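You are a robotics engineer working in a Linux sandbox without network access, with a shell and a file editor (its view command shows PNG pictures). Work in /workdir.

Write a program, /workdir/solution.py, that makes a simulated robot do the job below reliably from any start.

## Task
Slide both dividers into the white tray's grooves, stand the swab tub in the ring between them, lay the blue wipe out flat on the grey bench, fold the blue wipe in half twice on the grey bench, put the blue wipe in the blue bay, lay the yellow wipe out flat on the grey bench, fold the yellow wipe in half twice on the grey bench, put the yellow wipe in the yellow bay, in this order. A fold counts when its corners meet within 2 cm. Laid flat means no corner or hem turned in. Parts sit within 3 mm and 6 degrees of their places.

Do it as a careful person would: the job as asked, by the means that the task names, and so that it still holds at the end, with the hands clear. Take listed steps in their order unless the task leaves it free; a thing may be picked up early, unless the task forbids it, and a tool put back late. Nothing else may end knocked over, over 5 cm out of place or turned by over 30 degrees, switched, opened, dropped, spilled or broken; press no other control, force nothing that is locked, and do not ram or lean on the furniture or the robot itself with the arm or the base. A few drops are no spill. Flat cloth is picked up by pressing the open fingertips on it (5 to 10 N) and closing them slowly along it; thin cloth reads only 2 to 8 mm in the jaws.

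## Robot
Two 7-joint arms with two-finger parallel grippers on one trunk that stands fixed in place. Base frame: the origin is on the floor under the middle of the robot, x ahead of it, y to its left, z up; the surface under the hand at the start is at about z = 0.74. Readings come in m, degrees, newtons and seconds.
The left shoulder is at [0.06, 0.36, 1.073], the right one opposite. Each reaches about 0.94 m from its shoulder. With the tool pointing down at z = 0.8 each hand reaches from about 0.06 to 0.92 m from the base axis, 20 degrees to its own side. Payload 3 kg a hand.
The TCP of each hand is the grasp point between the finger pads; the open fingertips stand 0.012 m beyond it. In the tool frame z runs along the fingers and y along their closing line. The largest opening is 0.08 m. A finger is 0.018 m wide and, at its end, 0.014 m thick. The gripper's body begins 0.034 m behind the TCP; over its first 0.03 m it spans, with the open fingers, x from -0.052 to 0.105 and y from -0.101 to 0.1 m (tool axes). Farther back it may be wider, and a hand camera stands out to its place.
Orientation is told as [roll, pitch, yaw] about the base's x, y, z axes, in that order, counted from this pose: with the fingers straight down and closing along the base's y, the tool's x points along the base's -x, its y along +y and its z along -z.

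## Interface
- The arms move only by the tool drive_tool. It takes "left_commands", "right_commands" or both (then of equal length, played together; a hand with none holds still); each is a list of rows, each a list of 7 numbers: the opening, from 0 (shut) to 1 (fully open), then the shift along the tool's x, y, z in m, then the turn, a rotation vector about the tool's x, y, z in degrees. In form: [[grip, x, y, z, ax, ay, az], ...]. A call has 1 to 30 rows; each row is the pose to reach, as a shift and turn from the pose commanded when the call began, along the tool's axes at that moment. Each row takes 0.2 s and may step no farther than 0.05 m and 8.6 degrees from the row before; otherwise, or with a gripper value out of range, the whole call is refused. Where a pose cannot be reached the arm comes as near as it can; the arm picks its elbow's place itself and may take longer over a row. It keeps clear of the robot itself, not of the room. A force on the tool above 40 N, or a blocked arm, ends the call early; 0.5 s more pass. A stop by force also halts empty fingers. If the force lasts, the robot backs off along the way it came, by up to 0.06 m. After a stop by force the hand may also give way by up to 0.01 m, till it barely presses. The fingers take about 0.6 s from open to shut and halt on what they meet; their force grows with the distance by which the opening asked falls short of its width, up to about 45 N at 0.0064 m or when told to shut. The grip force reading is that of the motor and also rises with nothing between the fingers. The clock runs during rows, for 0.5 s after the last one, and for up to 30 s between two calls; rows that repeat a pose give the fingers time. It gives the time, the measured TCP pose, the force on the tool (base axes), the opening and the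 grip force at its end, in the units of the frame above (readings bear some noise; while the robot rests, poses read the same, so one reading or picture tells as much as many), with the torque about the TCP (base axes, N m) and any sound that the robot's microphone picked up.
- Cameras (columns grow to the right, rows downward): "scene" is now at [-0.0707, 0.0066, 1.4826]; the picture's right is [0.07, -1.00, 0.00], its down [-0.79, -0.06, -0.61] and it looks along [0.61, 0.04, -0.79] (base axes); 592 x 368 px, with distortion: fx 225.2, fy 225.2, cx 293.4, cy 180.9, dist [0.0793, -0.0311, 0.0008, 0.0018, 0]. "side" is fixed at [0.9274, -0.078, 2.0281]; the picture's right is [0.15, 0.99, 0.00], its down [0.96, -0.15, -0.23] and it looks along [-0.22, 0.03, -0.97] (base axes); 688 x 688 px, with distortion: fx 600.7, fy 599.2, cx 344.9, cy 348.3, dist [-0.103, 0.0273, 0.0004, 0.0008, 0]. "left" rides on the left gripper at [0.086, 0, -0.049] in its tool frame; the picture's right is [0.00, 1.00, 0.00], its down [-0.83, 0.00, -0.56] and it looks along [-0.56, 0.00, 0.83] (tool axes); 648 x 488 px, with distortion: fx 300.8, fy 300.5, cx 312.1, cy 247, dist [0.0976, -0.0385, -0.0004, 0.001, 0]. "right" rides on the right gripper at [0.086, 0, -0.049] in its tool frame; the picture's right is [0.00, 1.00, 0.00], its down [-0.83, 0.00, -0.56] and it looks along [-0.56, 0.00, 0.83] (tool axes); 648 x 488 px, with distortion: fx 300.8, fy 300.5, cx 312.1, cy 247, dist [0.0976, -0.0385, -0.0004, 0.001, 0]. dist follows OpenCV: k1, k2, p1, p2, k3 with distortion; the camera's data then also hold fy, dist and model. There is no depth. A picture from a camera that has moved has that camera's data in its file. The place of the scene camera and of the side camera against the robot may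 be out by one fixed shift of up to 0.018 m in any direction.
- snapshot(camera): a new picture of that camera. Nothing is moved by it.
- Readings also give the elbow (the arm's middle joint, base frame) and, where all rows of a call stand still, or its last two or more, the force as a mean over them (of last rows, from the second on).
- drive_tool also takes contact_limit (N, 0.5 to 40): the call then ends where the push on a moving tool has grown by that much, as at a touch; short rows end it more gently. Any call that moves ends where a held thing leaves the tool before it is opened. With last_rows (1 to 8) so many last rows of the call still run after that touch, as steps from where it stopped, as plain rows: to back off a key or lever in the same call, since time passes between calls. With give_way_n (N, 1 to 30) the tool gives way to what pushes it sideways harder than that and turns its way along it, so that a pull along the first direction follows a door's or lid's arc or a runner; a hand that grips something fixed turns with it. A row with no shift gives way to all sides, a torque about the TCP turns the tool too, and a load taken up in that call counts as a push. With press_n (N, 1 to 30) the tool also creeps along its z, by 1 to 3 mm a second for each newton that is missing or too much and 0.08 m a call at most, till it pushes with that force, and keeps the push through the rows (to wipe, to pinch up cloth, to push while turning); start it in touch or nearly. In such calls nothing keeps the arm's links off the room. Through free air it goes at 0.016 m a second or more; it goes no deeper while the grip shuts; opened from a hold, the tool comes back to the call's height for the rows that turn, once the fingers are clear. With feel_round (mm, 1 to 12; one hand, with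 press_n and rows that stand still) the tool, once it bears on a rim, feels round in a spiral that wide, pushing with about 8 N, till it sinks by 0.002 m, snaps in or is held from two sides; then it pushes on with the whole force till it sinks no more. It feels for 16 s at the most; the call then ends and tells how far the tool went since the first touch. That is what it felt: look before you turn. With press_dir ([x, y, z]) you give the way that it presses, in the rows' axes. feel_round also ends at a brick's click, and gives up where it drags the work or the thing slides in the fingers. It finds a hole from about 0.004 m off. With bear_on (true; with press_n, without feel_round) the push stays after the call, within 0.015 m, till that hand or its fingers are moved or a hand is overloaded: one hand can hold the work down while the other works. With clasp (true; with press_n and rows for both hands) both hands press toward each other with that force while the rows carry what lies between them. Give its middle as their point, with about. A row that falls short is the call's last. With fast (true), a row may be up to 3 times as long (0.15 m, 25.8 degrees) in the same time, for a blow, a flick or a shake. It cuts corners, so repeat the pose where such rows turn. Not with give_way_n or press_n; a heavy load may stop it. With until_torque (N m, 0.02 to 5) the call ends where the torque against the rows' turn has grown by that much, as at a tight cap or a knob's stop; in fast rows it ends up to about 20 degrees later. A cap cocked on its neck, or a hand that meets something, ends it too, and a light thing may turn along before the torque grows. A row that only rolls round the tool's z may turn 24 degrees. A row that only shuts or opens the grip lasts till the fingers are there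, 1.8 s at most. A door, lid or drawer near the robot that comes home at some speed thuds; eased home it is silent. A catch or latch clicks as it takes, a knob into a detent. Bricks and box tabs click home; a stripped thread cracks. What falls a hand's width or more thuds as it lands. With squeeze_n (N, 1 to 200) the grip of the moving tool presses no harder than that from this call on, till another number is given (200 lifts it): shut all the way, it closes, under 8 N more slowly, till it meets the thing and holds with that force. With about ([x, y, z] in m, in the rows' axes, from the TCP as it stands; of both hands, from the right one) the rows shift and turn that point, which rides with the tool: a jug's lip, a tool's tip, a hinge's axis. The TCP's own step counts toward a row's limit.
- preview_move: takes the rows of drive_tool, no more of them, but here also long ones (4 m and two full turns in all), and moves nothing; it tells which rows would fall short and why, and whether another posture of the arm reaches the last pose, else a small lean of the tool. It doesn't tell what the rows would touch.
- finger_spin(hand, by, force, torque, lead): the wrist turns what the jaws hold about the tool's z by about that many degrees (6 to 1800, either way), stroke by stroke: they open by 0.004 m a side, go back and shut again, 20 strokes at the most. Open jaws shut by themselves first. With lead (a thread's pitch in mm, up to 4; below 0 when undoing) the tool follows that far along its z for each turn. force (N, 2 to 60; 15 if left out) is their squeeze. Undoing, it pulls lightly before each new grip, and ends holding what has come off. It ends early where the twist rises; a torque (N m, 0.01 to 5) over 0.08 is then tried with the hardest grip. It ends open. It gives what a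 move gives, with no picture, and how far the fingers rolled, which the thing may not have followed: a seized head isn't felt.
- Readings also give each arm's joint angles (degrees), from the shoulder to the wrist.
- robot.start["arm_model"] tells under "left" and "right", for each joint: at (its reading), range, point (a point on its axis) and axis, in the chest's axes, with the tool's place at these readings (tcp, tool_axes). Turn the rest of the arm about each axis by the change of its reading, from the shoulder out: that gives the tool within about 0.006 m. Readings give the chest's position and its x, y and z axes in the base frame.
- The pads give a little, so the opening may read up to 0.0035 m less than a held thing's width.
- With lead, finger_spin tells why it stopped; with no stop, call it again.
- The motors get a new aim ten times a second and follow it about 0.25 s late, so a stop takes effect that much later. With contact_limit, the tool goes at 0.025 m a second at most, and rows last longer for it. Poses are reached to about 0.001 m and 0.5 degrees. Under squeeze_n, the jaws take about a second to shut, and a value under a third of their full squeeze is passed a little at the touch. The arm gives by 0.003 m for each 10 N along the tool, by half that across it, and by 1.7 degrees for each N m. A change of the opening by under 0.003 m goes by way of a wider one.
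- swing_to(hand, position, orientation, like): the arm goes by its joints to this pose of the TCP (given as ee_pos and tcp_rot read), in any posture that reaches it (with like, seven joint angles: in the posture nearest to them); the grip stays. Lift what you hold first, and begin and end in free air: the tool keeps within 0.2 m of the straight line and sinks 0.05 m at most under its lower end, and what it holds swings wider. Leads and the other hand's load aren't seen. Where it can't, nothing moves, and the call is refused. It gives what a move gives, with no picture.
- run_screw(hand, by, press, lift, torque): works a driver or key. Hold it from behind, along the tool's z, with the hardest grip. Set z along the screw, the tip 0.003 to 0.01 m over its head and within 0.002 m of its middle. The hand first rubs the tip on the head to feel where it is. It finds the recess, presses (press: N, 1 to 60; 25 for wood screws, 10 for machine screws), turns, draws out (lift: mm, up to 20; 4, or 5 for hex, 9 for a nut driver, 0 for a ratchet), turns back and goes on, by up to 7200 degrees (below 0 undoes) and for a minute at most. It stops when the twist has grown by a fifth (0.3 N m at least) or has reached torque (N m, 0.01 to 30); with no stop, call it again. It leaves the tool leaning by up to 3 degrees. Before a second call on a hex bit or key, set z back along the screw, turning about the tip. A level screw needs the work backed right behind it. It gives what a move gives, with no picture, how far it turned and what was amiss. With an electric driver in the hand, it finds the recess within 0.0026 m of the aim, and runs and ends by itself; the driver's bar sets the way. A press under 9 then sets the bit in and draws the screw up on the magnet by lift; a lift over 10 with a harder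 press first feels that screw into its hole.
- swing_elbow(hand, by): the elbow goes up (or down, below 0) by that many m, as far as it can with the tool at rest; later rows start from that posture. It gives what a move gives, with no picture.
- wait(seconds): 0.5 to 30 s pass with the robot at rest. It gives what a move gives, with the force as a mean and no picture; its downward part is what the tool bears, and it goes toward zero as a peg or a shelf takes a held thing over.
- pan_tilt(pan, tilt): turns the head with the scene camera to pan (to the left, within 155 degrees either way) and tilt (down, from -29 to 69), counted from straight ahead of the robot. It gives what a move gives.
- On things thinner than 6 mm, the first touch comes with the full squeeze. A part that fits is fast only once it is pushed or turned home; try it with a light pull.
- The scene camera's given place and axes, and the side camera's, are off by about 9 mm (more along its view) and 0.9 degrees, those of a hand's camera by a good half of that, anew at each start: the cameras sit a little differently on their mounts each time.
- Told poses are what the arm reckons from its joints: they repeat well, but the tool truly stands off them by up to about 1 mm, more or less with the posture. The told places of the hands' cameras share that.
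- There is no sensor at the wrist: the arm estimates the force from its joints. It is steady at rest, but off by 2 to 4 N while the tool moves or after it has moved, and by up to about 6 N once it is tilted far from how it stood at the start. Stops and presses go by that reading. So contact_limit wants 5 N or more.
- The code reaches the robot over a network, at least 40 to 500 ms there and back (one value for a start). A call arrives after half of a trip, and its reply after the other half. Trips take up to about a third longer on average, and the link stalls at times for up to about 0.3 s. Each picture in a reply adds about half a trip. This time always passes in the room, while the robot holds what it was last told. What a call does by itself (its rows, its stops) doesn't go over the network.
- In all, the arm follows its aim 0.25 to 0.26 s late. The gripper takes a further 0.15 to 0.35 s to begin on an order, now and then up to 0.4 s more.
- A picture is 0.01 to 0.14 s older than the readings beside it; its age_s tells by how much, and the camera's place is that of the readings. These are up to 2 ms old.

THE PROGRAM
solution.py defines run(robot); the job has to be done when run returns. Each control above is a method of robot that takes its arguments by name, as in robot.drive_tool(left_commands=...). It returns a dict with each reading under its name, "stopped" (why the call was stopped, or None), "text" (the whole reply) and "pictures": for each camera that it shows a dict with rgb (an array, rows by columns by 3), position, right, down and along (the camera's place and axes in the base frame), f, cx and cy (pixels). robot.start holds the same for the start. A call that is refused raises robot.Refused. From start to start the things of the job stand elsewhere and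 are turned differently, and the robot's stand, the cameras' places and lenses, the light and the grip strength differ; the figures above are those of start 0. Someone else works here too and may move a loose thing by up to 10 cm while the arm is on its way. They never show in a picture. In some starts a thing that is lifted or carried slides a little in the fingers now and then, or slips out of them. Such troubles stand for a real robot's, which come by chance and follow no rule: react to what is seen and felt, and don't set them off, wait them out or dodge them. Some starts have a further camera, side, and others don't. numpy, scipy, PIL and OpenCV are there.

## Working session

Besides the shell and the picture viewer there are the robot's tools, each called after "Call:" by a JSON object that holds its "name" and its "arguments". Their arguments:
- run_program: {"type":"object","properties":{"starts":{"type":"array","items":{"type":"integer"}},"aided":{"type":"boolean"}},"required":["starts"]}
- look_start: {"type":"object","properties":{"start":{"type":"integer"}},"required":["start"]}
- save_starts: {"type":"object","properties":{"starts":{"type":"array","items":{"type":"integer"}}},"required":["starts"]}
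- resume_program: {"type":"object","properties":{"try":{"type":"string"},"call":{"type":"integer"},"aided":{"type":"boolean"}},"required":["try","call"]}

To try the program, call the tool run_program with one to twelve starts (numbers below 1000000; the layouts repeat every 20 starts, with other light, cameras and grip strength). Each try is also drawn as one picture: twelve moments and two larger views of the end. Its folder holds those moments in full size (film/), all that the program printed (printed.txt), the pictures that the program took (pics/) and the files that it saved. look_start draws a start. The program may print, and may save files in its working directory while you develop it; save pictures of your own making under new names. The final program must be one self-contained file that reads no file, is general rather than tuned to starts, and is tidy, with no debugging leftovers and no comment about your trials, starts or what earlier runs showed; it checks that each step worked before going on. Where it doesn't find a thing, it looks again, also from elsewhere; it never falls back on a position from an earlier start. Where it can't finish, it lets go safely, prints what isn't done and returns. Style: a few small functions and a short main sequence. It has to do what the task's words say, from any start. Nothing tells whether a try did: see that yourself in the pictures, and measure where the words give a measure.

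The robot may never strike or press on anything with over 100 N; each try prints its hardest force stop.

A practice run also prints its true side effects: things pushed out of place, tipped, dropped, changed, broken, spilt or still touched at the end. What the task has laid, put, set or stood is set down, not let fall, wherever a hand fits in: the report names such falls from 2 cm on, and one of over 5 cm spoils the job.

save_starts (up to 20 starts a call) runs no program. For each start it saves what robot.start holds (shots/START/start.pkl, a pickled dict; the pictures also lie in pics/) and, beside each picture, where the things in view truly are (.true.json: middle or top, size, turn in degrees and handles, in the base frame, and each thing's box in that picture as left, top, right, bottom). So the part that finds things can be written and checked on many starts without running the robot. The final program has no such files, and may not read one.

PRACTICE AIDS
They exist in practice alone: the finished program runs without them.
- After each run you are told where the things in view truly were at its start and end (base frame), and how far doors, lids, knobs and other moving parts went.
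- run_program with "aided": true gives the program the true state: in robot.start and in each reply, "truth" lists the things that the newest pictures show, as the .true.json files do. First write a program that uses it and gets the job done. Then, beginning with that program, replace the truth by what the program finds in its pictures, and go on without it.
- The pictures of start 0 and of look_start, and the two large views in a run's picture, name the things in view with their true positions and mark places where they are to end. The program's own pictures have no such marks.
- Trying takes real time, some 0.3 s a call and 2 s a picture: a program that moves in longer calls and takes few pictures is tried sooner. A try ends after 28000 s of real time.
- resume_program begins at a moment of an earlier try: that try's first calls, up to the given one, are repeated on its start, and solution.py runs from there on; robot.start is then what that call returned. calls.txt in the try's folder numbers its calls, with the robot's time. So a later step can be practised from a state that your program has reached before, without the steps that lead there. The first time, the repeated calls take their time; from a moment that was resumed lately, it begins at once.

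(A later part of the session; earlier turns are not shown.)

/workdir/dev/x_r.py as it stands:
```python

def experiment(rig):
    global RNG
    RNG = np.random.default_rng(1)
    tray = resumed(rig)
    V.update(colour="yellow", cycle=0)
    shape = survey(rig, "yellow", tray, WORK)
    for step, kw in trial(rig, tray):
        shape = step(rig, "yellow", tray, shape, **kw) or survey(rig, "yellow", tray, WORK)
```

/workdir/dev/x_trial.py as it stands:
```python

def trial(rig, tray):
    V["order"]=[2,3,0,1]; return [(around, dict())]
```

View /workdir/v/a.png

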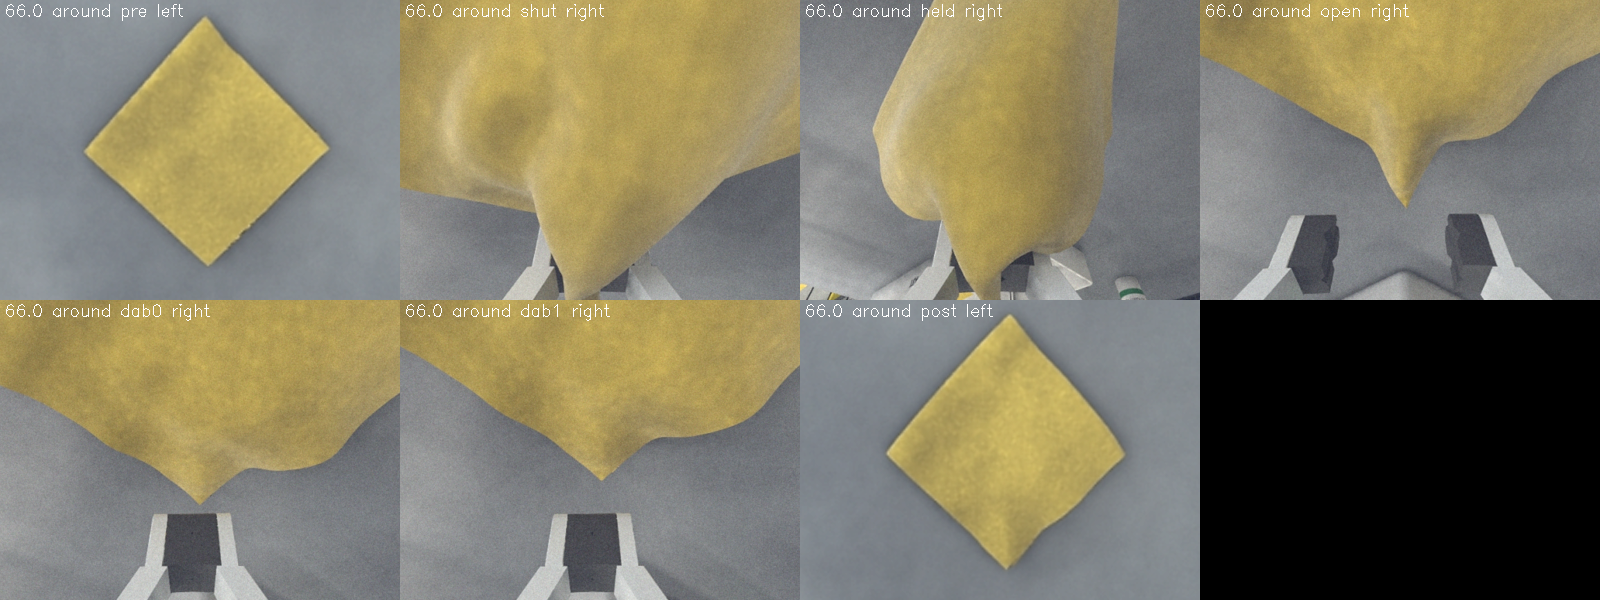

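```bash
cd /workdir && ls . src dev && wc -l src/*.py dev/*.py && cat src/a_core.py
```

```text
.:
__pycache__
dev
flat.sh
mk.sh
pics
runs
seen.sh
sh.sh
shots
solution.py
src
src_v1
src_v2
src_v3
start0
tr.sh
v

dev:
an.py
base.py
cal0.pkl
cal0.py
cal1.pkl
cal13.pkl
cal2.pkl
corn.py
crum.py
e1.py
e2.py
f1.py
f2.py
feat.py
harness.py
off.py
pics.py
res.py
sheet.py
show.py
steps.py
t1.py
t2.py
t3.py
t4.py
vis0.py
x_air.py
x_b1.py
x_b2.py
x_b3.py
x_cl1.py
x_cl2.py
x_cl3.py
x_cl4.py
x_cl5.py
x_cl6.py
x_cl7.py
x_cl8.py
x_common.py
x_cyc.py
x_drag.py
x_f2.py
x_fix.py
x_mid.py
x_one.py
x_parts.py
x_r.py
x_scr.py
x_sd.py
x_slide.py
x_tr.py
x_trial.py

src:
a_core.py
b_parts.py
c_see.py
d_cloth.py
   304 src/a_core.py
   223 src/b_parts.py
    74 src/c_see.py
   230 src/d_cloth.py
    44 dev/an.py
    98 dev/base.py
    57 dev/cal0.py
    30 dev/corn.py
    19 dev/crum.py
    30 dev/e1.py
    32 dev/e2.py
    13 dev/f1.py
    18 dev/f2.py
    31 dev/feat.py
   158 dev/harness.py
    16 dev/off.py
    24 dev/pics.py
     4 dev/res.py
    16 dev/sheet.py
    18 dev/show.py
     9 dev/steps.py
    12 dev/t1.py
    22 dev/t2.py
    14 dev/t3.py
     8 dev/t4.py
    43 dev/vis0.py
    26 dev/x_air.py
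   121 dev/x_b1.py
   142 dev/x_b2.py
    32 dev/x_b3.py
    56 dev/x_cl1.py
    73 dev/x_cl2.py
    43 dev/x_cl3.py
    22 dev/x_cl4.py
    25 dev/x_cl5.py
    10 dev/x_cl6.py
    19 dev/x_cl7.py
    16 dev/x_cl8.py
   191 dev/x_common.py
    15 dev/x_cyc.py
    52 dev/x_drag.py
    35 dev/x_f2.py
     4 dev/x_fix.py
    64 dev/x_mid.py
    52 dev/x_one.py
    10 dev/x_parts.py
     9 dev/x_r.py
    28 dev/x_scr.py
    75 dev/x_sd.py
    67 dev/x_slide.py
    54 dev/x_tr.py
     3 dev/x_trial.py
  2791 total
"""Stocks a cleaning-kit tray: two dividers, a swab tub and two folded wipes."""
from collections import namedtuple
from itertools import combinations, permutations, product

import cv2
import numpy as np
from scipy.ndimage import gaussian_filter1d, minimum_filter1d
from scipy.optimize import least_squares
from scipy.spatial import ConvexHull
from scipy.spatial.transform import Rotation

HANDS = ("left", "right")
SIDE = {"left": 1, "right": -1}
SHOULDER = {hand: np.array([0.06, 0.36 * SIDE[hand], 1.073]) for hand in HANDS}
UP = np.array([0.0, 0.0, 1.0])
BENCH = 0.74            # height of the bench top
FINGERTIP = 0.012       # fingertips beyond the TCP
OPEN = 0.08             # largest opening of a hand


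class Failed(Exception):
    """A step that could not be done."""


# ---------------------------------------------------------------- geometry

def unit(v):
    return np.asarray(v, float) / (np.linalg.norm(v, axis=-1, keepdims=True) + 1e-12)


def gap(a, b):
    return np.linalg.norm(np.asarray(a)[..., :2] - np.asarray(b)[..., :2], axis=-1)


def heading(v):
    return np.degrees(np.arctan2(v[1], v[0]))


def way(angle):
    return np.array([np.cos(np.radians(angle)), np.sin(np.radians(angle)), 0.0])


def wrap(angle, period=360):
    return (angle + period / 2) % period - period / 2


def at_height(p, z):
    return np.array([p[0], p[1], z], float)


def frame(position, yaw=0.0, pitch=0.0, roll=0.0):
    pose = np.eye(4)
    pose[:3, :3] = Rotation.from_euler("xyz", [roll, pitch, yaw], degrees=True).as_matrix()
    pose[:3, 3] = position
    return pose


FINGERS_DOWN = np.diag([-1.0, 1.0, -1.0, 1.0])


def tool(position, yaw=0.0, pitch=0.0, roll=0.0):
    """A pose of the TCP; with no angles its fingers point down and close along y."""
    return frame(position, yaw, pitch, roll) @ FINGERS_DOWN


def shifted(pose, by):
    return frame(by) @ pose


def nudged(pose, by):
    """The pose shifted and turned (rotation vector) in its own axes."""
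    change = frame(by[:3])
    change[:3, :3] = Rotation.from_rotvec(by[3:]).as_matrix()
    return pose @ change


def placed(pose, points):
    return np.asarray(points, float) @ pose[:3, :3].T + pose[:3, 3]


def box(xs, ys, zs):
    return np.array(list(product(xs, ys, zs)), float)


def disc(radius, z=0.0, count=32):
    turn = np.linspace(0, 2 * np.pi, count, endpoint=False)
    return np.c_[radius * np.cos(turn), radius * np.sin(turn), np.full(count, z)]


# ---------------------------------------------------------------- pictures

CONTRAST = {"blue": (-1, 0, 1), "yellow": (0.5, 0.5, -1), "red": (1, -1, 0), "green": (-0.5, 1, -0.5)}


class View:
    """A picture with its camera; fix is the error of the camera's told pose."""

    def __init__(self, picture, fix):
        self.lens = np.array([[picture["f"], 0, picture["cx"]],
                              [0, picture.get("fy", picture["f"]), picture["cy"]], [0, 0, 1.0]])
        self.dist = np.asarray(picture.get("dist", np.zeros(5)), float)
        self.told = frame(picture["position"])
        axes = np.array([picture["right"], picture["down"], picture["along"]], float).T
        self.told[:3, :3] = Rotation.from_matrix(axes).as_matrix()
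        self.pose = nudged(self.told, fix)
        rgb = np.asarray(picture["rgb"], np.float32) + 8
        ratios = (rgb / rgb[..., 1:2])[::4, ::4].reshape(-1, 3)
        greys = ratios[np.ptp(ratios, axis=1) < 0.25]
        self.rgb = rgb / np.median(greys if len(greys) else ratios, axis=0)

    def rays(self, pixels):
        flat = cv2.undistortPointsIter(np.asarray(pixels, float).reshape(-1, 1, 2), self.lens,
                                       self.dist, None, None, (3, 30, 1e-6))[:, 0]
        return np.c_[flat, np.ones(len(flat))]

    def on_plane(self, pixels, z):
        eye, ways = self.pose[:3, 3], self.rays(pixels) @ self.pose[:3, :3].T
        return eye + ways * ((z - eye[2]) / np.minimum(ways[:, 2:], -0.05))

    def pixels(self, points):
        seen = placed(np.linalg.inv(self.pose), points)
        x, y = np.moveaxis(seen[..., :2] / np.maximum(seen[..., 2:], 1e-3), -1, 0)
        k1, k2, p1, p2, k3 = self.dist
        r = np.minimum(x * x + y * y, 2.5)
        bend = 1 + r * (k1 + r * (k2 + r * k3))
        bent = np.stack([x * bend + 2 * p1 * x * y + p2 * (r + 2 * x * x),
                         y * bend + 2 * p2 * x * y + p1 * (r + 2 * y * y)], -1)
        return bent * np.diag(self.lens)[:2] + self.lens[:2, 2]

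    def mask(self, colour):
        light = np.log(cv2.GaussianBlur(self.rgb, (0, 0), 0.8))
        red, blue = light[..., 0] - light[..., 1], light[..., 2] - light[..., 1]
        return {"blue": (blue - red > 0.18) & (blue > 0.02) & (red < -0.04),
                "yellow": (blue < -0.2) & (red > -0.04) & (red < -blue),
                "red": red - np.abs(blue) > 0.22,
                "green": (red < -0.22) & (blue < -0.1)}[colour]

    def cover(self, colour):
        """How much of each pixel the colour fills, from 0 to 1."""
        tint = cv2.GaussianBlur(self.rgb @ np.float32(CONTRAST[colour]) / self.rgb.sum(2), (0, 0), 0.8)
        mask = self.mask(colour)
        full = np.median(tint[mask]) if mask.any() else 1.0
        return np.float32(np.clip(tint / full, 0, 1) * cv2.dilate(np.uint8(mask), np.ones((3, 3))))

    def blobs(self, colour, least=12):
        """The connected patches of a colour as masks, the largest first."""
        _, labels, stats, _ = cv2.connectedComponentsWithStats(self.mask(colour).astype(np.uint8))
        order = 1 + np.argsort(-stats[1:, cv2.CC_STAT_AREA])
        return [labels == k for k in order[:12] if stats[k, cv2.CC_STAT_AREA] >= least]

    def middle(self, blob, z):
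        return self.on_plane(np.argwhere(blob).mean(0)[::-1], z)[0]

    def area(self, blob, z):
        return cv2.contourArea(np.float32(self.on_plane(outline(blob), z)[:, :2]))

    def edge(self, blob, colour):
        """Rays through the outline of a patch, to a fraction of a pixel."""
        rim = outline(blob)
        along = unit(np.roll(rim, -3, 0) - np.roll(rim, 3, 0))
        outward = np.c_[-along[:, 1], along[:, 0]]
        probes = (rim[:, None] + np.linspace(-3, 3, 25)[:, None] * outward[:, None]).astype(np.float32)
        profile = cv2.remap(self.rgb @ np.float32(CONTRAST[colour]), probes, None, cv2.INTER_LINEAR)
        profile -= profile[:, -3:].mean(1, keepdims=True)
        step = np.maximum(profile[:, :3].mean(1), 1e-3)
        offset = np.clip(profile / step[:, None], 0, 1).sum(1) / 4 - 3.125
        keep = (rim > 4).all(1) & (rim < np.array(blob.shape[::-1]) - 5).all(1) & (step > np.median(step) / 2)
        return self.rays(rim + offset[:, None] * outward)[keep][::2]


def outline(mask):
    contours = cv2.findContours(mask.astype(np.uint8), cv2.RETR_EXTERNAL, cv2.CHAIN_APPROX_NONE)[0]
    return max(contours, key=cv2.contourArea)[:, 0].astype(float)


def misfit(camera, rays, solids):
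    """By how many pixels each ray passes outside the silhouette of convex solids."""
    gaps = []
    for solid in solids:
        seen = placed(np.linalg.inv(camera), solid)
        sides = ConvexHull(seen[:, :2] / np.maximum(seen[:, 2:], 0.01), qhull_options="QJ").equations
        gaps.append((rays @ sides.T).max(1))
    return 300 * np.min(gaps, axis=0)


def solve(residuals, spread):
    """Robust fit of parameters expected within spread of zero; gives them and the share that fits."""
    spread = np.asarray(spread, float)
    x = np.ones(len(spread))
    for scale in (8.0, 2.0, 0.7):
        x = least_squares(lambda x: np.r_[residuals((x - 1) * spread), x - 1], x, loss="cauchy",
                          f_scale=scale, diff_step=1e-4, max_nfev=15, ftol=1e-4).x
    return (x - 1) * spread, np.mean(np.abs(residuals((x - 1) * spread)) < 1.5)


# ---------------------------------------------------------------- the robot

class Rig:
    """The robot, moved by poses in the base frame."""

    def __init__(self, robot):
        self.robot = robot
        self.state = robot.start
        self.fix = {camera: np.zeros(6) for camera in HANDS + ("scene",)}
        self.opening = {hand: min(self.width(hand), OPEN) for hand in HANDS}

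    def pose(self, hand):
        roll, pitch, yaw = self.state[hand + "_tcp_rot"]
        return tool(self.state[hand + "_ee_pos"], yaw, pitch, roll)

    def place(self, hand):
        return self.pose(hand)[:3, 3]

    def width(self, hand):
        return self.state[hand + "_gripper_width"]

    def force(self, hand):
        return np.array(self.state[hand + "_force"])

    def look(self, camera):
        return View(self.robot.snapshot(camera=camera)["pictures"][camera], self.fix[camera])

    def follow(self, *stations, step=0.04, **options):
        """Leads the hands through stations, each a pose for every hand; gives why it stopped early, if it did."""
        marks = {hand: np.array([coordinates(hand, pose) for pose in [self.pose(hand), *(s[hand] for s in stations)]])
                 for hand in stations[0]}
        legs = np.abs(np.diff(list(marks.values()), axis=1))
        counts = np.maximum(np.linalg.norm(legs[..., :3], axis=2) / step, legs[..., 3:].sum(2) / 8.4)
        ends = np.r_[0, np.cumsum(np.maximum(1, np.ceil(counts.max(0))))]
        rows = {hand: [tool(c[:3], *c[3:]) for c in
                       np.transpose([np.interp(np.arange(ends[-1] + 1), ends, m) for m in marks[hand].T])]
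                for hand in marks}
        for first in range(0, int(ends[-1]), 30):
            commands = {hand + "_commands": [row(self.opening[hand], poses[first], pose)
                                             for pose in poses[first + 1:first + 31]]
                        for hand, poses in rows.items()}
            self.state = self.robot.drive_tool(**commands, **options)
            if self.state["stopped"]:
                break
        return self.state["stopped"]

    def move(self, hand, *poses, **options):
        return self.follow(*({hand: pose} for pose in poses), **options)

    def grip(self, hands, opening, rows=1, **options):
        """Brings the fingers of the hands to an opening, over so many rows."""
        commands = {}
        for hand in hands:
            widths = np.linspace(self.opening[hand], opening, rows + 1)[1:]
            commands[hand + "_commands"] = [row(width, np.eye(4), np.eye(4)) for width in widths]
            self.opening[hand] = opening
        self.state = self.robot.drive_tool(**commands, **options)

    def travel(self, hand, pose, clear=0.15):
        """Goes to a pose by way of a height that is clear of the things on the bench."""
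        ends = [self.pose(hand), pose]
        over = [shifted(end, UP * max(0.0, BENCH + clear - end[2, 3])) for end in ends]
        stopped = self.move(hand, *over, pose)
        return not stopped and np.linalg.norm(self.place(hand) - pose[:3, 3]) < 0.006


def coordinates(hand, pose):
    """Position, yaw, pitch and roll of a tool pose, the yaw within the wrist's range."""
    roll, pitch, yaw = Rotation.from_matrix((pose @ FINGERS_DOWN)[:3, :3]).as_euler("xyz", degrees=True)
    middle = -55 * SIDE[hand]
    return np.r_[pose[:3, 3], middle + wrap(yaw - middle), pitch, roll]


def row(opening, start, pose):
    change = np.linalg.inv(start) @ pose
    turn = Rotation.from_matrix(change[:3, :3]).as_rotvec(degrees=True)
    return np.r_[np.clip(opening / OPEN, 0, 1), change[:3, 3], turn].tolist()


def viewpoint(target, distance, yaw, pitch):
    """The tool pose whose camera looks at the target from that far."""
    pose = tool(target, yaw, pitch)
    return pose @ frame(-np.array([0.086, 0, -0.049]) - distance * np.array([-0.563, 0, 0.826]))


def stretch(hand, pose):
    """Distance from the shoulder to the wrist; the arm is straight at 0.72."""
    axis = pose[:3, 2]
    arm = pose[:3, 3] - 0.207 * axis - SHOULDER[hand]
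    return np.linalg.norm(arm - 0.088 * unit(arm - (arm @ axis) * axis))


def reaching(hand, position, yaw, rise=0.1):
    """The most upright tool pose at a position from which the hand can still rise."""
    for lean in range(0, 55, 5):
        pose = tool(position, yaw, -lean)
        if max(stretch(hand, pose), stretch(hand, shifted(pose, rise * UP))) < 0.69 + lean / 2000:
            break
    return pose


def overlook(hand, target, distance):
    """The steepest pose in reach that shows the target in the part of the picture that the fingers leave free."""
    for pitch in np.arange(np.interp(gap(target, SHOULDER[hand]), (0.36, 0.48), (40, 20)), -35, -5):
        pose = tool(target, heading(target - SHOULDER[hand]), pitch)
        pose = pose @ frame(-np.array([0.086, 0, -0.049]) - distance * np.array([-0.375, 0, 0.927]))
        if stretch(hand, pose) < 0.68:
            break
    return pose
```

```bash
cd /workdir && cat src/c_see.py src/d_cloth.py
```

```text
# ---------------------------------------------------------------- seeing a wipe

WIPE = 0.245        # side of a wipe
CELL = 0.001        # grain of the map of the bench


class Shape:
    """The silhouette of a wipe on the bench, around a place, as far as the views show it."""

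    def __init__(self, views, colour, around, hidden=None, z=BENCH + 0.003, reach=0.26):
        self.origin = at_height(np.asarray(around) - reach, z)
        cells = self.points(np.moveaxis(np.indices([int(2 * reach / CELL)] * 2)[::-1], 0, -1))
        cover, self.seen = np.ones(cells.shape[:2], np.float32), np.zeros(cells.shape[:2], bool)
        for view in views:
            pixels = np.float32(view.pixels(cells))
            free = ((pixels > 2) & (pixels < np.array(view.rgb.shape[1::-1]) * [1, 0.65] - 3)).all(2)
            coloured = cv2.remap(view.cover(colour), pixels, None, cv2.INTER_LINEAR)
            cover[free] = np.minimum(cover, coloured)[free]
            self.seen |= free
        if hidden:
            self.seen &= ~hidden(cells)
        _, labels, stats, _ = cv2.connectedComponentsWithStats(np.uint8(cover * self.seen > 0.5))
        sizes = np.r_[0, stats[1:, cv2.CC_STAT_AREA]]
        if sizes.max() < 300:
            raise Failed(f"the {colour} wipe is not where it was")
        rim = outline(labels == sizes.argmax())
        self.mask = cv2.fillPoly(np.zeros(labels.shape, np.uint8), [np.int32(rim)], 1)
        self.share = self.mask.sum() * (CELL / WIPE) ** 2
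        self.middle = self.points(np.argwhere(self.mask).mean(0)[::-1])
        rim = gaussian_filter1d(rim[::-1], 1.2, axis=0, mode="wrap")
        run = np.r_[0, np.cumsum(gap(rim, np.roll(rim, -1, 0)))]
        rim = np.transpose([np.interp(np.arange(run[-1]), run, np.r_[c, c[0]]) for c in rim.T])
        inner = cv2.erode(np.uint8(self.seen), np.ones((7, 7)), borderValue=0)
        self.real = inner[tuple(np.int32(rim.round()).T[::-1])] > 0
        self.rim = self.points(rim)

    def points(self, cells):
        return self.origin + CELL * np.insert(np.asarray(cells, float), 2, 0, axis=-1)

    def inside(self, near, depth=0.04):
        """The place nearest to a point that lies so deep within the silhouette, or as deep as any."""
        deep = CELL * cv2.distanceTransform(self.mask, cv2.DIST_L2, 5)
        places = self.points(np.argwhere(deep >= min(depth, deep.max()))[:, ::-1])
        return places[gap(places, near).argmin()]

    def quad(self):
        """The corners, anticlockwise, of the four straight sides that fit the outline best."""
        rim = self.rim[self.real, :2]
        turn = cv2.minAreaRect(np.float32(rim))[2]
        outward = np.array([way(turn + 90 * k)[:2] for k in range(4)])
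        reach = rim @ outward.T
        nearest = (reach - np.percentile(reach, 95, axis=0)).argmax(1)
        lines = []
        for k in range(4):
            side = rim[nearest == k] if (nearest == k).sum() > 5 else rim
            u, v, x, y = cv2.fitLine(np.float32(side / CELL), cv2.DIST_HUBER, 0, 0.01, 0.001)[:, 0]
            lines.append([v, -u, (u * y - v * x) * CELL])
        meets = np.cross(lines, np.roll(lines, -1, 0))
        return np.c_[meets[:, :2] / (meets[:, 2:] + 1e-9), np.full(4, BENCH)]

    def lack(self):
        """The heading of the side on which the outline falls shortest of the whole square that fits it best."""
        rim, fits = self.rim[::3], []
        for turn in range(360):
            axes = np.array([way(turn), way(turn + 90)])
            across = rim @ axes.T
            middle = across.min(0) + WIPE / 2
            depth = WIPE / 2 - np.abs(across - middle).max(1)
            fits.append((np.abs(np.minimum(depth - 0.002, 0.01)).sum(), turn, middle @ axes))
        _, turn, middle = min(fits)
        side = box((1,), np.linspace(-1, 1, 13), (0,)) * WIPE / 2
        return max(turn + np.arange(0, 360, 90), key=lambda out: gap(placed(frame(middle, out), side)[:, None], rim).min(1).sum())


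# ---------------------------------------------------------------- handling a wipe

TOUCH = BENCH + FINGERTIP + 0.002       # height of the TCP with the fingertips on a wipe
WORK = np.array([0.40, 0.01, BENCH])    # where both arms work freely side by side
EDGE = 0.225                            # of the bench, toward the robot
GIVE = 0.0003                           # of an arm along its tool, for each newton
ASIDE = {"left": tool((0.52, 0.33, 0.85), -30), "right": tool((0.46, -0.36, 0.82), 10)}


def raised(poses, height):
    """The poses with the fingertips that high over a wipe."""
    return {hand: shifted(pose, (TOUCH + height - pose[2, 3]) * UP) for hand, pose in poses.items()}


def abreast(middle, half, facing, height=0.0, lean=0.0, toe=(90, 90)):
    """Both hands back to back, each half from the middle and turned in by its toe."""
    pair = frame(at_height(middle, TOUCH + height), facing)
    return {hand: pair @ tool([0, SIDE[hand] * half, 0], -SIDE[hand] * turn, -lean) for hand, turn in zip(HANDS, toe)}


def carry(rig, *stations, step=0.025):
    """Follows the stations, and goes on where a jolt or a slip stops the move."""
    for _ in range(4):
        start = {hand: rig.pose(hand) for hand in stations[0]}
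        if not rig.follow(*stations, step=step):
            return
        hand = next(iter(start))
        places = np.array([station[hand][:3, 3] for station in (start, *stations)])
        off = np.linalg.norm(places - rig.place(hand), axis=1)
        stations = stations[np.argmin(off[:-1] + off[1:] - np.linalg.norm(np.diff(places, axis=0), axis=1)):]
    raise Failed("an arm is blocked")


def approach(rig, poses, opening, height=0.055):
    """Brings the hands over the poses, keeping low where they come near the trunk."""
    rig.opening.update(dict.fromkeys(poses, opening))
    over = raised(poses, height)
    halfway = {}
    for hand, pose in over.items():
        start, end = coordinates(hand, rig.pose(hand)), coordinates(hand, pose)
        middle = (start + end) / 2
        halfway[hand] = tool(middle[:3] - abs(start[2] - end[2]) / 4 * UP, *middle[3:])
    rig.follow(halfway, over)
    return all(gap(rig.place(hand), pose[:3, 3]) < 0.006 for hand, pose in over.items())


def press(rig, poses, force):
    """Sets the fingertips on the wipe with about that force, told by how far the arms give."""
    rig.follow(raised(poses, 0.018))
    aim = raised(poses, -0.0015)
    if rig.follow(aim, step=0.005):
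        aim = {hand: rig.pose(hand) for hand in poses}
    bear_down(rig, {hand: force - (rig.place(hand)[2] - aim[hand][2, 3]) / GIVE for hand in poses})


def bear_down(rig, forces):
    rig.follow({hand: shifted(rig.pose(hand), -GIVE * force * UP) for hand, force in forces.items()})


def lift_off(rig, hands, height=0.05):
    carry(rig, raised({hand: rig.pose(hand) for hand in hands}, height))


def survey(rig, colour, tray, place):
    """Looks down on the wipe with the left hand's camera, the right hand aside."""
    if gap(rig.place("right"), ASIDE["right"][:3, 3]) > 0.02:
        approach(rig, {"right": ASIDE["right"]}, rig.opening["right"], 0.066)
    elsewhere = [(0.62, 0.25), (0.45, 0.05), (0.72, 0.05), (0.5, 0.4)]
    for attempt in range(7):
        pose = overlook("left", at_height(place, BENCH), 0.41 if place[0] < 0.55 else 0.32)
        approach(rig, {"left": pose}, OPEN, pose[2, 3] - TOUCH)
        try:
            shape = Shape([rig.look("left")], colour, at_height(place, BENCH), lambda points: in_tray(tray, points) | (points[..., 0] < 0.225))
        except Failed:
            if not elsewhere:
                raise
            place = elsewhere.pop(0)
            continue
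        if shape.real.all() or gap(shape.middle, place) < 0.02:
            break
        place = shape.middle
    mark("survey", shape)  # DEV
    return shape


def sides_of(quad):
    return gap(quad, np.roll(quad, -1, 0))


def lies_flat(shape):
    quad = shape.quad()
    strays = [abs(cv2.pointPolygonTest(np.float32(quad[:, :2]), tuple(point[:2]), True)) for point in shape.rim[::3]]
    blunt = gap(quad[:, None], shape.rim).min(1)
    if shape.share > 0.85: mark("    flat?", round(shape.share, 3), mm(sides_of(quad)), mm(gap(quad[:2], quad[2:])), mm(max(strays)), mm(blunt))  # DEV
    return shape.share > 0.93 and sides_of(quad).min() > WIPE - 0.016 and max(strays) < 0.008 and blunt.max() < 0.008


def midlines(quad):
    """The two lines that join the middles of opposite sides: across from right to left, and along from near to far."""
    middles = (quad + np.roll(quad, -1, 0)) / 2
    across, along = sorted((middles[::2], middles[1::2]), key=lambda line: abs(unit(line[0] - line[1])[0]))
    return across[across[:, 1].argsort()], along[along[:, 0].argsort()]


def drag(rig, grab, yaw, opening, *path, hand="left"):
    """Presses the fingertips on the wipe and slides it along a path of places, each with a turn."""
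    poses = {hand: tool(grab, yaw)}
    approach(rig, poses, opening, 0.07)
    press(rig, poses, 5)
    z = rig.place(hand)[2]
    carry(rig, *({hand: tool(at_height(goal, z), yaw + turn)} for goal, turn in path), step=0.02)
    lift_off(rig, poses, 0.07)


def slide(rig, grab, goal, turn, hand="left"):
    """Shifts and turns the wipe as a whole."""
    yaw = (heading(grab - SHOULDER[hand]) + heading(goal - SHOULDER[hand]) - turn) / 2
    drag(rig, grab, yaw, OPEN, (goal, turn), hand=hand)
    mark("slide", round(turn), round(gap(grab, goal), 2))  # DEV


def fetch(rig, shape):
    """Slides the wipe to the work place, first toward the robot and so clear of the other wipe."""
    grab = shape.inside(shape.middle + 0.3 * way(-120), 0.018)
    yaw = heading(grab + WORK - 2 * SHOULDER["left"])
    drag(rig, grab, yaw, 0.015, ((0.46, max(grab[1], 0.03)), 0), (WORK - [0.06, 0.08, 0], 0))
    mark("fetch")  # DEV


def scrape(rig, shape, outward, behind):
    """Slides one side of the wipe over the bench's edge and back, which hangs and scrapes its folds out."""
    grab = shape.inside(shape.middle - behind * way(outward), 0.04 if shape.share > 0.6 else 0.025)
    turn = wrap(180 - outward)
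    path = [(placed(frame(WORK, part), grab - shape.middle), part) for part in np.linspace(0, turn, 4)[1:]]
    y = path[-1][0][1]
    drag(rig, grab, -55 - turn / 2, 0.05 if shape.share > 0.6 else 0.02, *path, ((EDGE + 0.04, y), turn), ((WORK[0] + behind, y), turn))
    mark("scrape", round(outward), behind)  # DEV


def lay_flat(rig, colour, tray, place):
    """Brings the wipe to the work place and spreads it there, square to the robot; gives its shape."""
    share = 0
    for attempt in range(16):
        shape, place = survey(rig, colour, tray, place), WORK
        if gap(shape.middle, WORK) > 0.15:
            fetch(rig, shape)
        elif not lies_flat(shape):
            stalled = abs(shape.share - share) < 0.015
            if stalled and shape.share < 0.6:
                shake_out(rig, shape.inside(shape.middle + way(90 * attempt + 45), 0.02))
            else:
                scrape(rig, shape, shape.lack() + 90 * stalled, 0.06)
        else:
            quad = shape.quad()
            (right, left), _ = midlines(quad)
            if -8 < heading(left - right) - 90 < 15 and gap(shape.middle, WORK) < 0.035:
                return shape
            slide(rig, shape.middle, WORK, 94 - heading(left - right))
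        share = shape.share
    raise Failed(f"the {colour} wipe could not be laid flat")


def pinch(rig, poses, force, still=(0, 0, 0), smooth=True):
    """Pinches up the wipe under each hand; a finger on the side that still points to stays in its place."""
    press(rig, poses, force)
    for _ in range(4):
        commands = {}
        count = max(2, int(max(rig.width(hand) for hand in poses) / 0.0032))
        for hand, pose in poses.items():
            width, side = rig.width(hand), np.round(pose[:3, 1] @ still)
            commands[hand + "_commands"] = [[width * (1 - k / count) / OPEN, 0.0002 * (k % 2), side * width / 2 * (k - 1) / count, 0, 0, 0, 0]
                                            for k in range(1, count + 1)]
        if smooth:
            rig.state = rig.robot.drive_tool(**commands)
            rig.opening.update(dict.fromkeys(poses, 0.0))
        else:
            rig.grip(poses, 0.0, 4)
        if not rig.state["stopped"]:
            break
        bear_down(rig, dict.fromkeys(poses, force))
    rig.grip(poses, 0.0)
    return np.array([rig.width(hand) for hand in poses])


def let_go(rig, hands, opening):
    """Opens the fingers along the wipe, which smooths out the pinch."""
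    rig.grip(hands, opening, 2)
    if rig.state["stopped"]:
        rig.grip(hands, opening)


def take_up(rig, poses, opening, least, inward=np.zeros(3), force=8, smooth=True):
    """Pinches the wipe and lifts it a little; lets go again unless each hold reads at least so thick."""
    approach(rig, poses, opening)
    widths = pinch(rig, poses, force, inward, smooth)
    lifted = raised({hand: shifted(pose, (opening / 2 + 0.012) * inward) for hand, pose in poses.items()}, 0.04)
    rec("shut", widths=widths, look=list(poses))  # DEV
    if widths.min() > least:
        carry(rig, lifted, step=0.012)
        if min(rig.width(hand) for hand in poses) > least:
            return True
        carry(rig, raised(poses, 0), step=0.012)
    mark("missed", widths)  # DEV
    let_go(rig, poses, opening)
    lift_off(rig, poses)
    return False


def tilted(pose, toward, angle):
    """The pose with the fingers swung by an angle toward a level direction."""
    return nudged(pose, np.r_[0, 0, 0, np.radians(angle) * np.cross(toward, UP) @ pose[:3, :3]])


def trail(rig, poses, back, *path, step=0.018):
    """Leads the hands along a path: how far back from the poses, how high, and how far the fingers swing back."""
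    carry(rig, *(raised({hand: shifted(tilted(pose, back, tilt), behind * back) for hand, pose in poses.items()}, height)
                 for behind, height, tilt in path), step=step)


def shake_out(rig, grab):
    """Lifts the wipe by its top layer, so that its folds fall open, and trails it down again."""
    poses = {"left": tool(grab, -45)}
    if take_up(rig, poses, 0.03, 0.001):
        path = ((0.5, 0.14), (0.56, 0.3), (0.52, 0.22), (0.42, 0.1), (0.33, 0.03), (0.3, 0.006))
        carry(rig, *({"left": tool((x, WORK[1], TOUCH + height), -90)} for x, height in path))
        let_go(rig, poses, 0.04)
        lift_off(rig, poses, 0.06)
    mark("shake")  # DEV
```

```bash
cd /workdir && cat dev/x_b2.py dev/x_b3.py; cat mk.sh tr.sh
```

```text
def pick(*a):
    return a[RNG.integers(len(a))]

def held(rig, poses):
    rec("held", widths=np.array([rig.width(hand) for hand in poses]))

def fold_once(rig, colour, tray, shape):
    p = begin("F1", op=0.03)
    (right, left), _ = midlines(shape.quad())
    middle, facing, half = (left + right) / 2, heading(left - right) - 90, gap(left, right) / 2 - 0.022
    middle = middle - 0.0005 * way(0)
    pair_up(rec("pre", shape, mid=middle, facing=facing), middle, facing, 1)
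    V["pics"] = 0
    for attempt in range(3):
        if take_up(rig, abreast(middle, half, facing), p["op"] + 0.01 * attempt, 0.0015):
            break
    else:
        return None
    poses = abreast(WORK - [0.04, 0, 0], half, 0)
    trail(rig, poses, way(0), (0.04, 0.1, 0), (0.17, 0.15, 0), step=0.025)
    trail(rig, poses, way(0), (0.17, 0.12, 0), (0.11, 0.088, 0), (0.06, 0.05, 0), (0, 0.006, 0))
    let_go(rig, poses, 0.035)
    trail(rig, poses, way(0), (0, 0.003, 0), (-0.04, 0.003, 0), (-0.04, 0.023, 0), (-0.02, 0.06, 0), step=0.01)
    shape = survey(rig, colour, tray, WORK)
    rec("post", shape)
    return shape

def done(rig, colour, tray):
    shape = survey(rig, colour, tray, WORK)
    rec("post", shape, back=way(180))
    return shape

def fold_again(rig, colour, tray, shape, **kw):
    p = begin("F2", **dict(dict(op=0.069, tilt=50, end=0.01), **kw))
    for _ in range(3):
        across, along = sorted(midlines(shape.quad()), key=lambda line: gap(*line))
        right, left = across[across[:, 1].argsort()]
        middle, facing = (left + right) / 2, heading(left - right) - 90
        if -8 < facing < 15 and gap(middle, WORK) < 0.04:
            break
        slide(rig, middle, WORK, 4 - facing if abs(facing) < 60 else wrap(4 - facing + 90, 180) - 90)
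        shape = survey(rig, colour, tray, WORK)
    half = max(gap(left, right) / 2 - 0.017, 0.046)
    middle = middle + 0.001 * way(0)
    pair_up(rec("pre", shape, mid=middle, facing=facing + 180), middle, facing + 180, 2)
    approach(rig, abreast(middle, half + 0.04, facing, lean=9), p["op"])
    V["pics"] = 1
    ok = take_up(rig, abreast(middle, half, facing, lean=9), p["op"], 0.0027)
    if ok:
        poses, T = abreast(WORK + [0.05, 0, 0], half, 0, lean=9), p["tilt"]
        trail(rig, poses, way(180), (0.05, 0.12, 0))
        rec("hang", look=["right"])
        trail(rig, poses, way(180), (0.07, 0.135, 25), (0.13, 0.135, T), (0.245, 0.13, T), (0.245, 0.083, T), step=0.025)
        held(rig, poses)
        trail(rig, poses, way(180), (0.19, 0.07, T), (0.14, 0.052, 48), (0.06, 0.045, 44))
        rec("dragged", look=["right"])
        trail(rig, poses, way(180), (0.04, 0.022, 27), (0.04, p["end"], 0), step=0.01)
        rec("down", look=["right"])
        let_go(rig, poses, 0.03)
        rec("open", look=["right"])
        lift_off(rig, poses)
        rec("clear", look=["right"])
    carry(rig, abreast(WORK, half + 0.05, 0, 0.06, 9))
    return done(rig, colour, tray) if ok else None

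def take_by_spine(rig, shape, p):
    rec("pre", shape, back=way(180))
    _, (near, far) = midlines(shape.quad())
    quad = shape.quad()
    a, b = quad[np.argsort(gap(quad, far))[:2]]
    inward = way(180 + wrap(heading(a - b) - 90, 180))
    approach(rig, {"left": ASIDE["left"]}, OPEN, 0.1)
    opening = p["depth"] + 0.02
    poses = {"right": tilted(tool(far + (p["depth"] - opening / 2) * inward, heading(-inward) + 90), inward, p["roll"])}
    approach(rig, poses, opening)
    widths = pinch(rig, poses, 7)
    rec("shut", widths=widths, look=["right"])
    if widths[0] > 0.0027:
        trail(rig, poses, inward, (0.012, 0.04, 0), step=0.012)
        if rig.width("right") > 0.0027:
            trail(rig, poses, inward, (0.07, 0.1, 0), (0.08, 0.14, 0))
            held(rig, poses)
            return True
        held(rig, poses)
        trail(rig, poses, inward, (0, 0.016, 14), step=0.012)
    let_go(rig, poses, opening)
    lift_off(rig, poses)
    return False

def hop(rig, colour, tray, shape, **kw):
    p = begin("hop", **dict(dict(depth=pick(0.02, 0.026), roll=pick(3, 6), tilt=pick(25, 45)), **kw))
    if take_by_spine(rig, shape, p):
        poses, T = {"right": tool(WORK + [0.07, 0, 0], 90)}, p["tilt"]
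        trail(rig, poses, way(180), (0.12, 0.13, T), (0.1, 0.09, T), (0.06, 0.052, T), (0.03, 0.034, min(T, 37)), (0, 0.016, 20))
        let_go(rig, poses, 0.035)
        trail(rig, poses, way(180), (-0.035, 0.016, 20), (-0.04, 0.04, 0), (-0.02, 0.06, 0), step=0.01)
    return done(rig, colour, tray)

def put_in_bay(rig, colour, tray, shape, **kw):
    for attempt in range(3):
        p = begin("bay", **dict(dict(depth=pick(0.02, 0.026), roll=pick(3, 6)), **kw))
        if take_by_spine(rig, shape, p):
            break
        shape = done(rig, colour, tray)
    else:
        return None
    bay = tray @ frame([0, BAY[colour], 0], 90 + 90 * np.sign(BAY[colour]))
    poses, back = {"right": bay @ tool([0, 0, 0], 90)}, -bay[:3, 0]
    if BAY[colour] < 0:
        carry(rig, raised({"right": bay @ tool([-0.1, 0.3, 0], 90)}, 0.2), raised({"right": bay @ tool([0, 0.22, 0], 90)}, 0.23))
        rig.state = rig.robot.swing_elbow(hand="right", by=0.1)
        trail(rig, poses, back, (0, 0.22, 25), (0.12, 0.2, 35), step=0.025)
    else:
        carry(rig, raised({"right": tool(WORK + [0.12, -0.05, 0], 45)}, 0.18), raised(poses, 0.18))
        trail(rig, poses, back, (0.13, 0.17, 25), step=0.025)
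    trail(rig, poses, back, (0.13, 0.13, 35), step=0.025)
    trail(rig, poses, back, (0.06, 0.105, 35), (-0.02, 0.065, 35), (-0.048, 0.04, 25), (-0.033, 0.02, 20), step=0.012)
    let_go(rig, poses, 0.03)
    trail(rig, poses, back, (-0.043, 0.04, 20), (-0.063, 0.07, 10), (-0.04, 0.13, 0), step=0.012)
    rig.travel("right", tool(bay[:3, 3] + [0.0, 0, 0.25], 0, 15))
    view = rig.look("right")
    rec("post", Shape([view], colour, bay[:3, 3], z=FLOOR + 0.003, reach=0.1), back=back)
    return True

def find_wipe(rig, colour, tray):
    found = [middle for middle, blob in spot(rig.look("scene"), colour, BENCH + 0.015, 20) if not in_tray(tray, middle)]
    return found[0] if found else WORK

def experiment(rig):
    global RNG
    RNG = np.random.default_rng(int(np.asarray(rig.robot.start["pictures"]["scene"]["rgb"]).sum()) + 1)
    tray = both_calibrated(rig, True)
    for V["cycle"], colour in enumerate(BAY):
        V["colour"] = colour
        ev("CYCLE")
        begin("flat")
        shape = lay_flat(rig, colour, tray, find_wipe(rig, colour, tray))
        rec("post", shape)
        for step in (fold_once, fold_again, *[hop] * pick(0, 1), put_in_bay):
            shape = step(rig, colour, tray, shape)
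            if shape is None: return note("stopped at", colour, step.__name__)

def open_first(shape):
    C = rec("pre", shape)
    quad = shape.quad()
    return np.roll(quad, -gap(quad, np.median(C, 0)).argmin(), 0)

def around(rig, colour, tray, shape, **kw):
    p = begin("around", **dict(dict(depth=0.018, dab="press"), **kw))
    quad = open_first(shape)
    out = unit(quad[0] - quad[2])
    approach(rig, {"left": ASIDE["left"]}, OPEN, 0.1)
    poses = {"right": tool(quad[0] - p["depth"] * out, heading(out))}
    opening = min(2 * p["depth"] + 0.035, OPEN)
    approach(rig, poses, opening)
    rec("shut", widths=pinch(rig, poses, 7), look=["right"])
    trail(rig, poses, -out, (0.012, 0.04, 0), (0.1, 0.16, 0))
    rec("held", widths=np.array([rig.width("right")]), look=["right"])
    poses = {"right": tool(WORK + 0.045 * out + [0.02, 0, 0], heading(out))}
    trail(rig, poses, -out, (0.13, 0.16, 0), (0.06, 0.08, 0), (0.0, 0.01, 0), (0, 0.004, 0))
    let_go(rig, poses, 0.04)
    lift_off(rig, poses, 0.04)
    C = rec("open", look=["right"])
    rig.grip(poses, 0.0)
    for k, behind in enumerate(p.get("dabs", (0.015, -0.005))):
        spot = {"right": shifted(poses["right"], -behind * out)}
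        rig.follow(raised(spot, 0.04))
        rig.follow(raised(spot, 0.004), step=0.008)
        if p["dab"] == "spread": rig.grip(poses, 0.03, 3)
        lift_off(rig, poses, 0.04)
        rig.grip(poses, 0.0)
        rec(f"dab{k}", look=["right"])
    return done(rig, colour, tray)
#!/bin/bash
cd /workdir; cat src/[a-y]_*.py dev/harness.py $(for f in "$@"; do echo dev/$f; done) > solution.py; python3 -m py_compile solution.py; date
#!/bin/bash
cd /workdir; printf "\ndef trial(rig, tray):\n    $1\n" > dev/x_trial.py; ./mk.sh x_fix.py x_b2.py x_b3.py x_r.py x_trial.py
```

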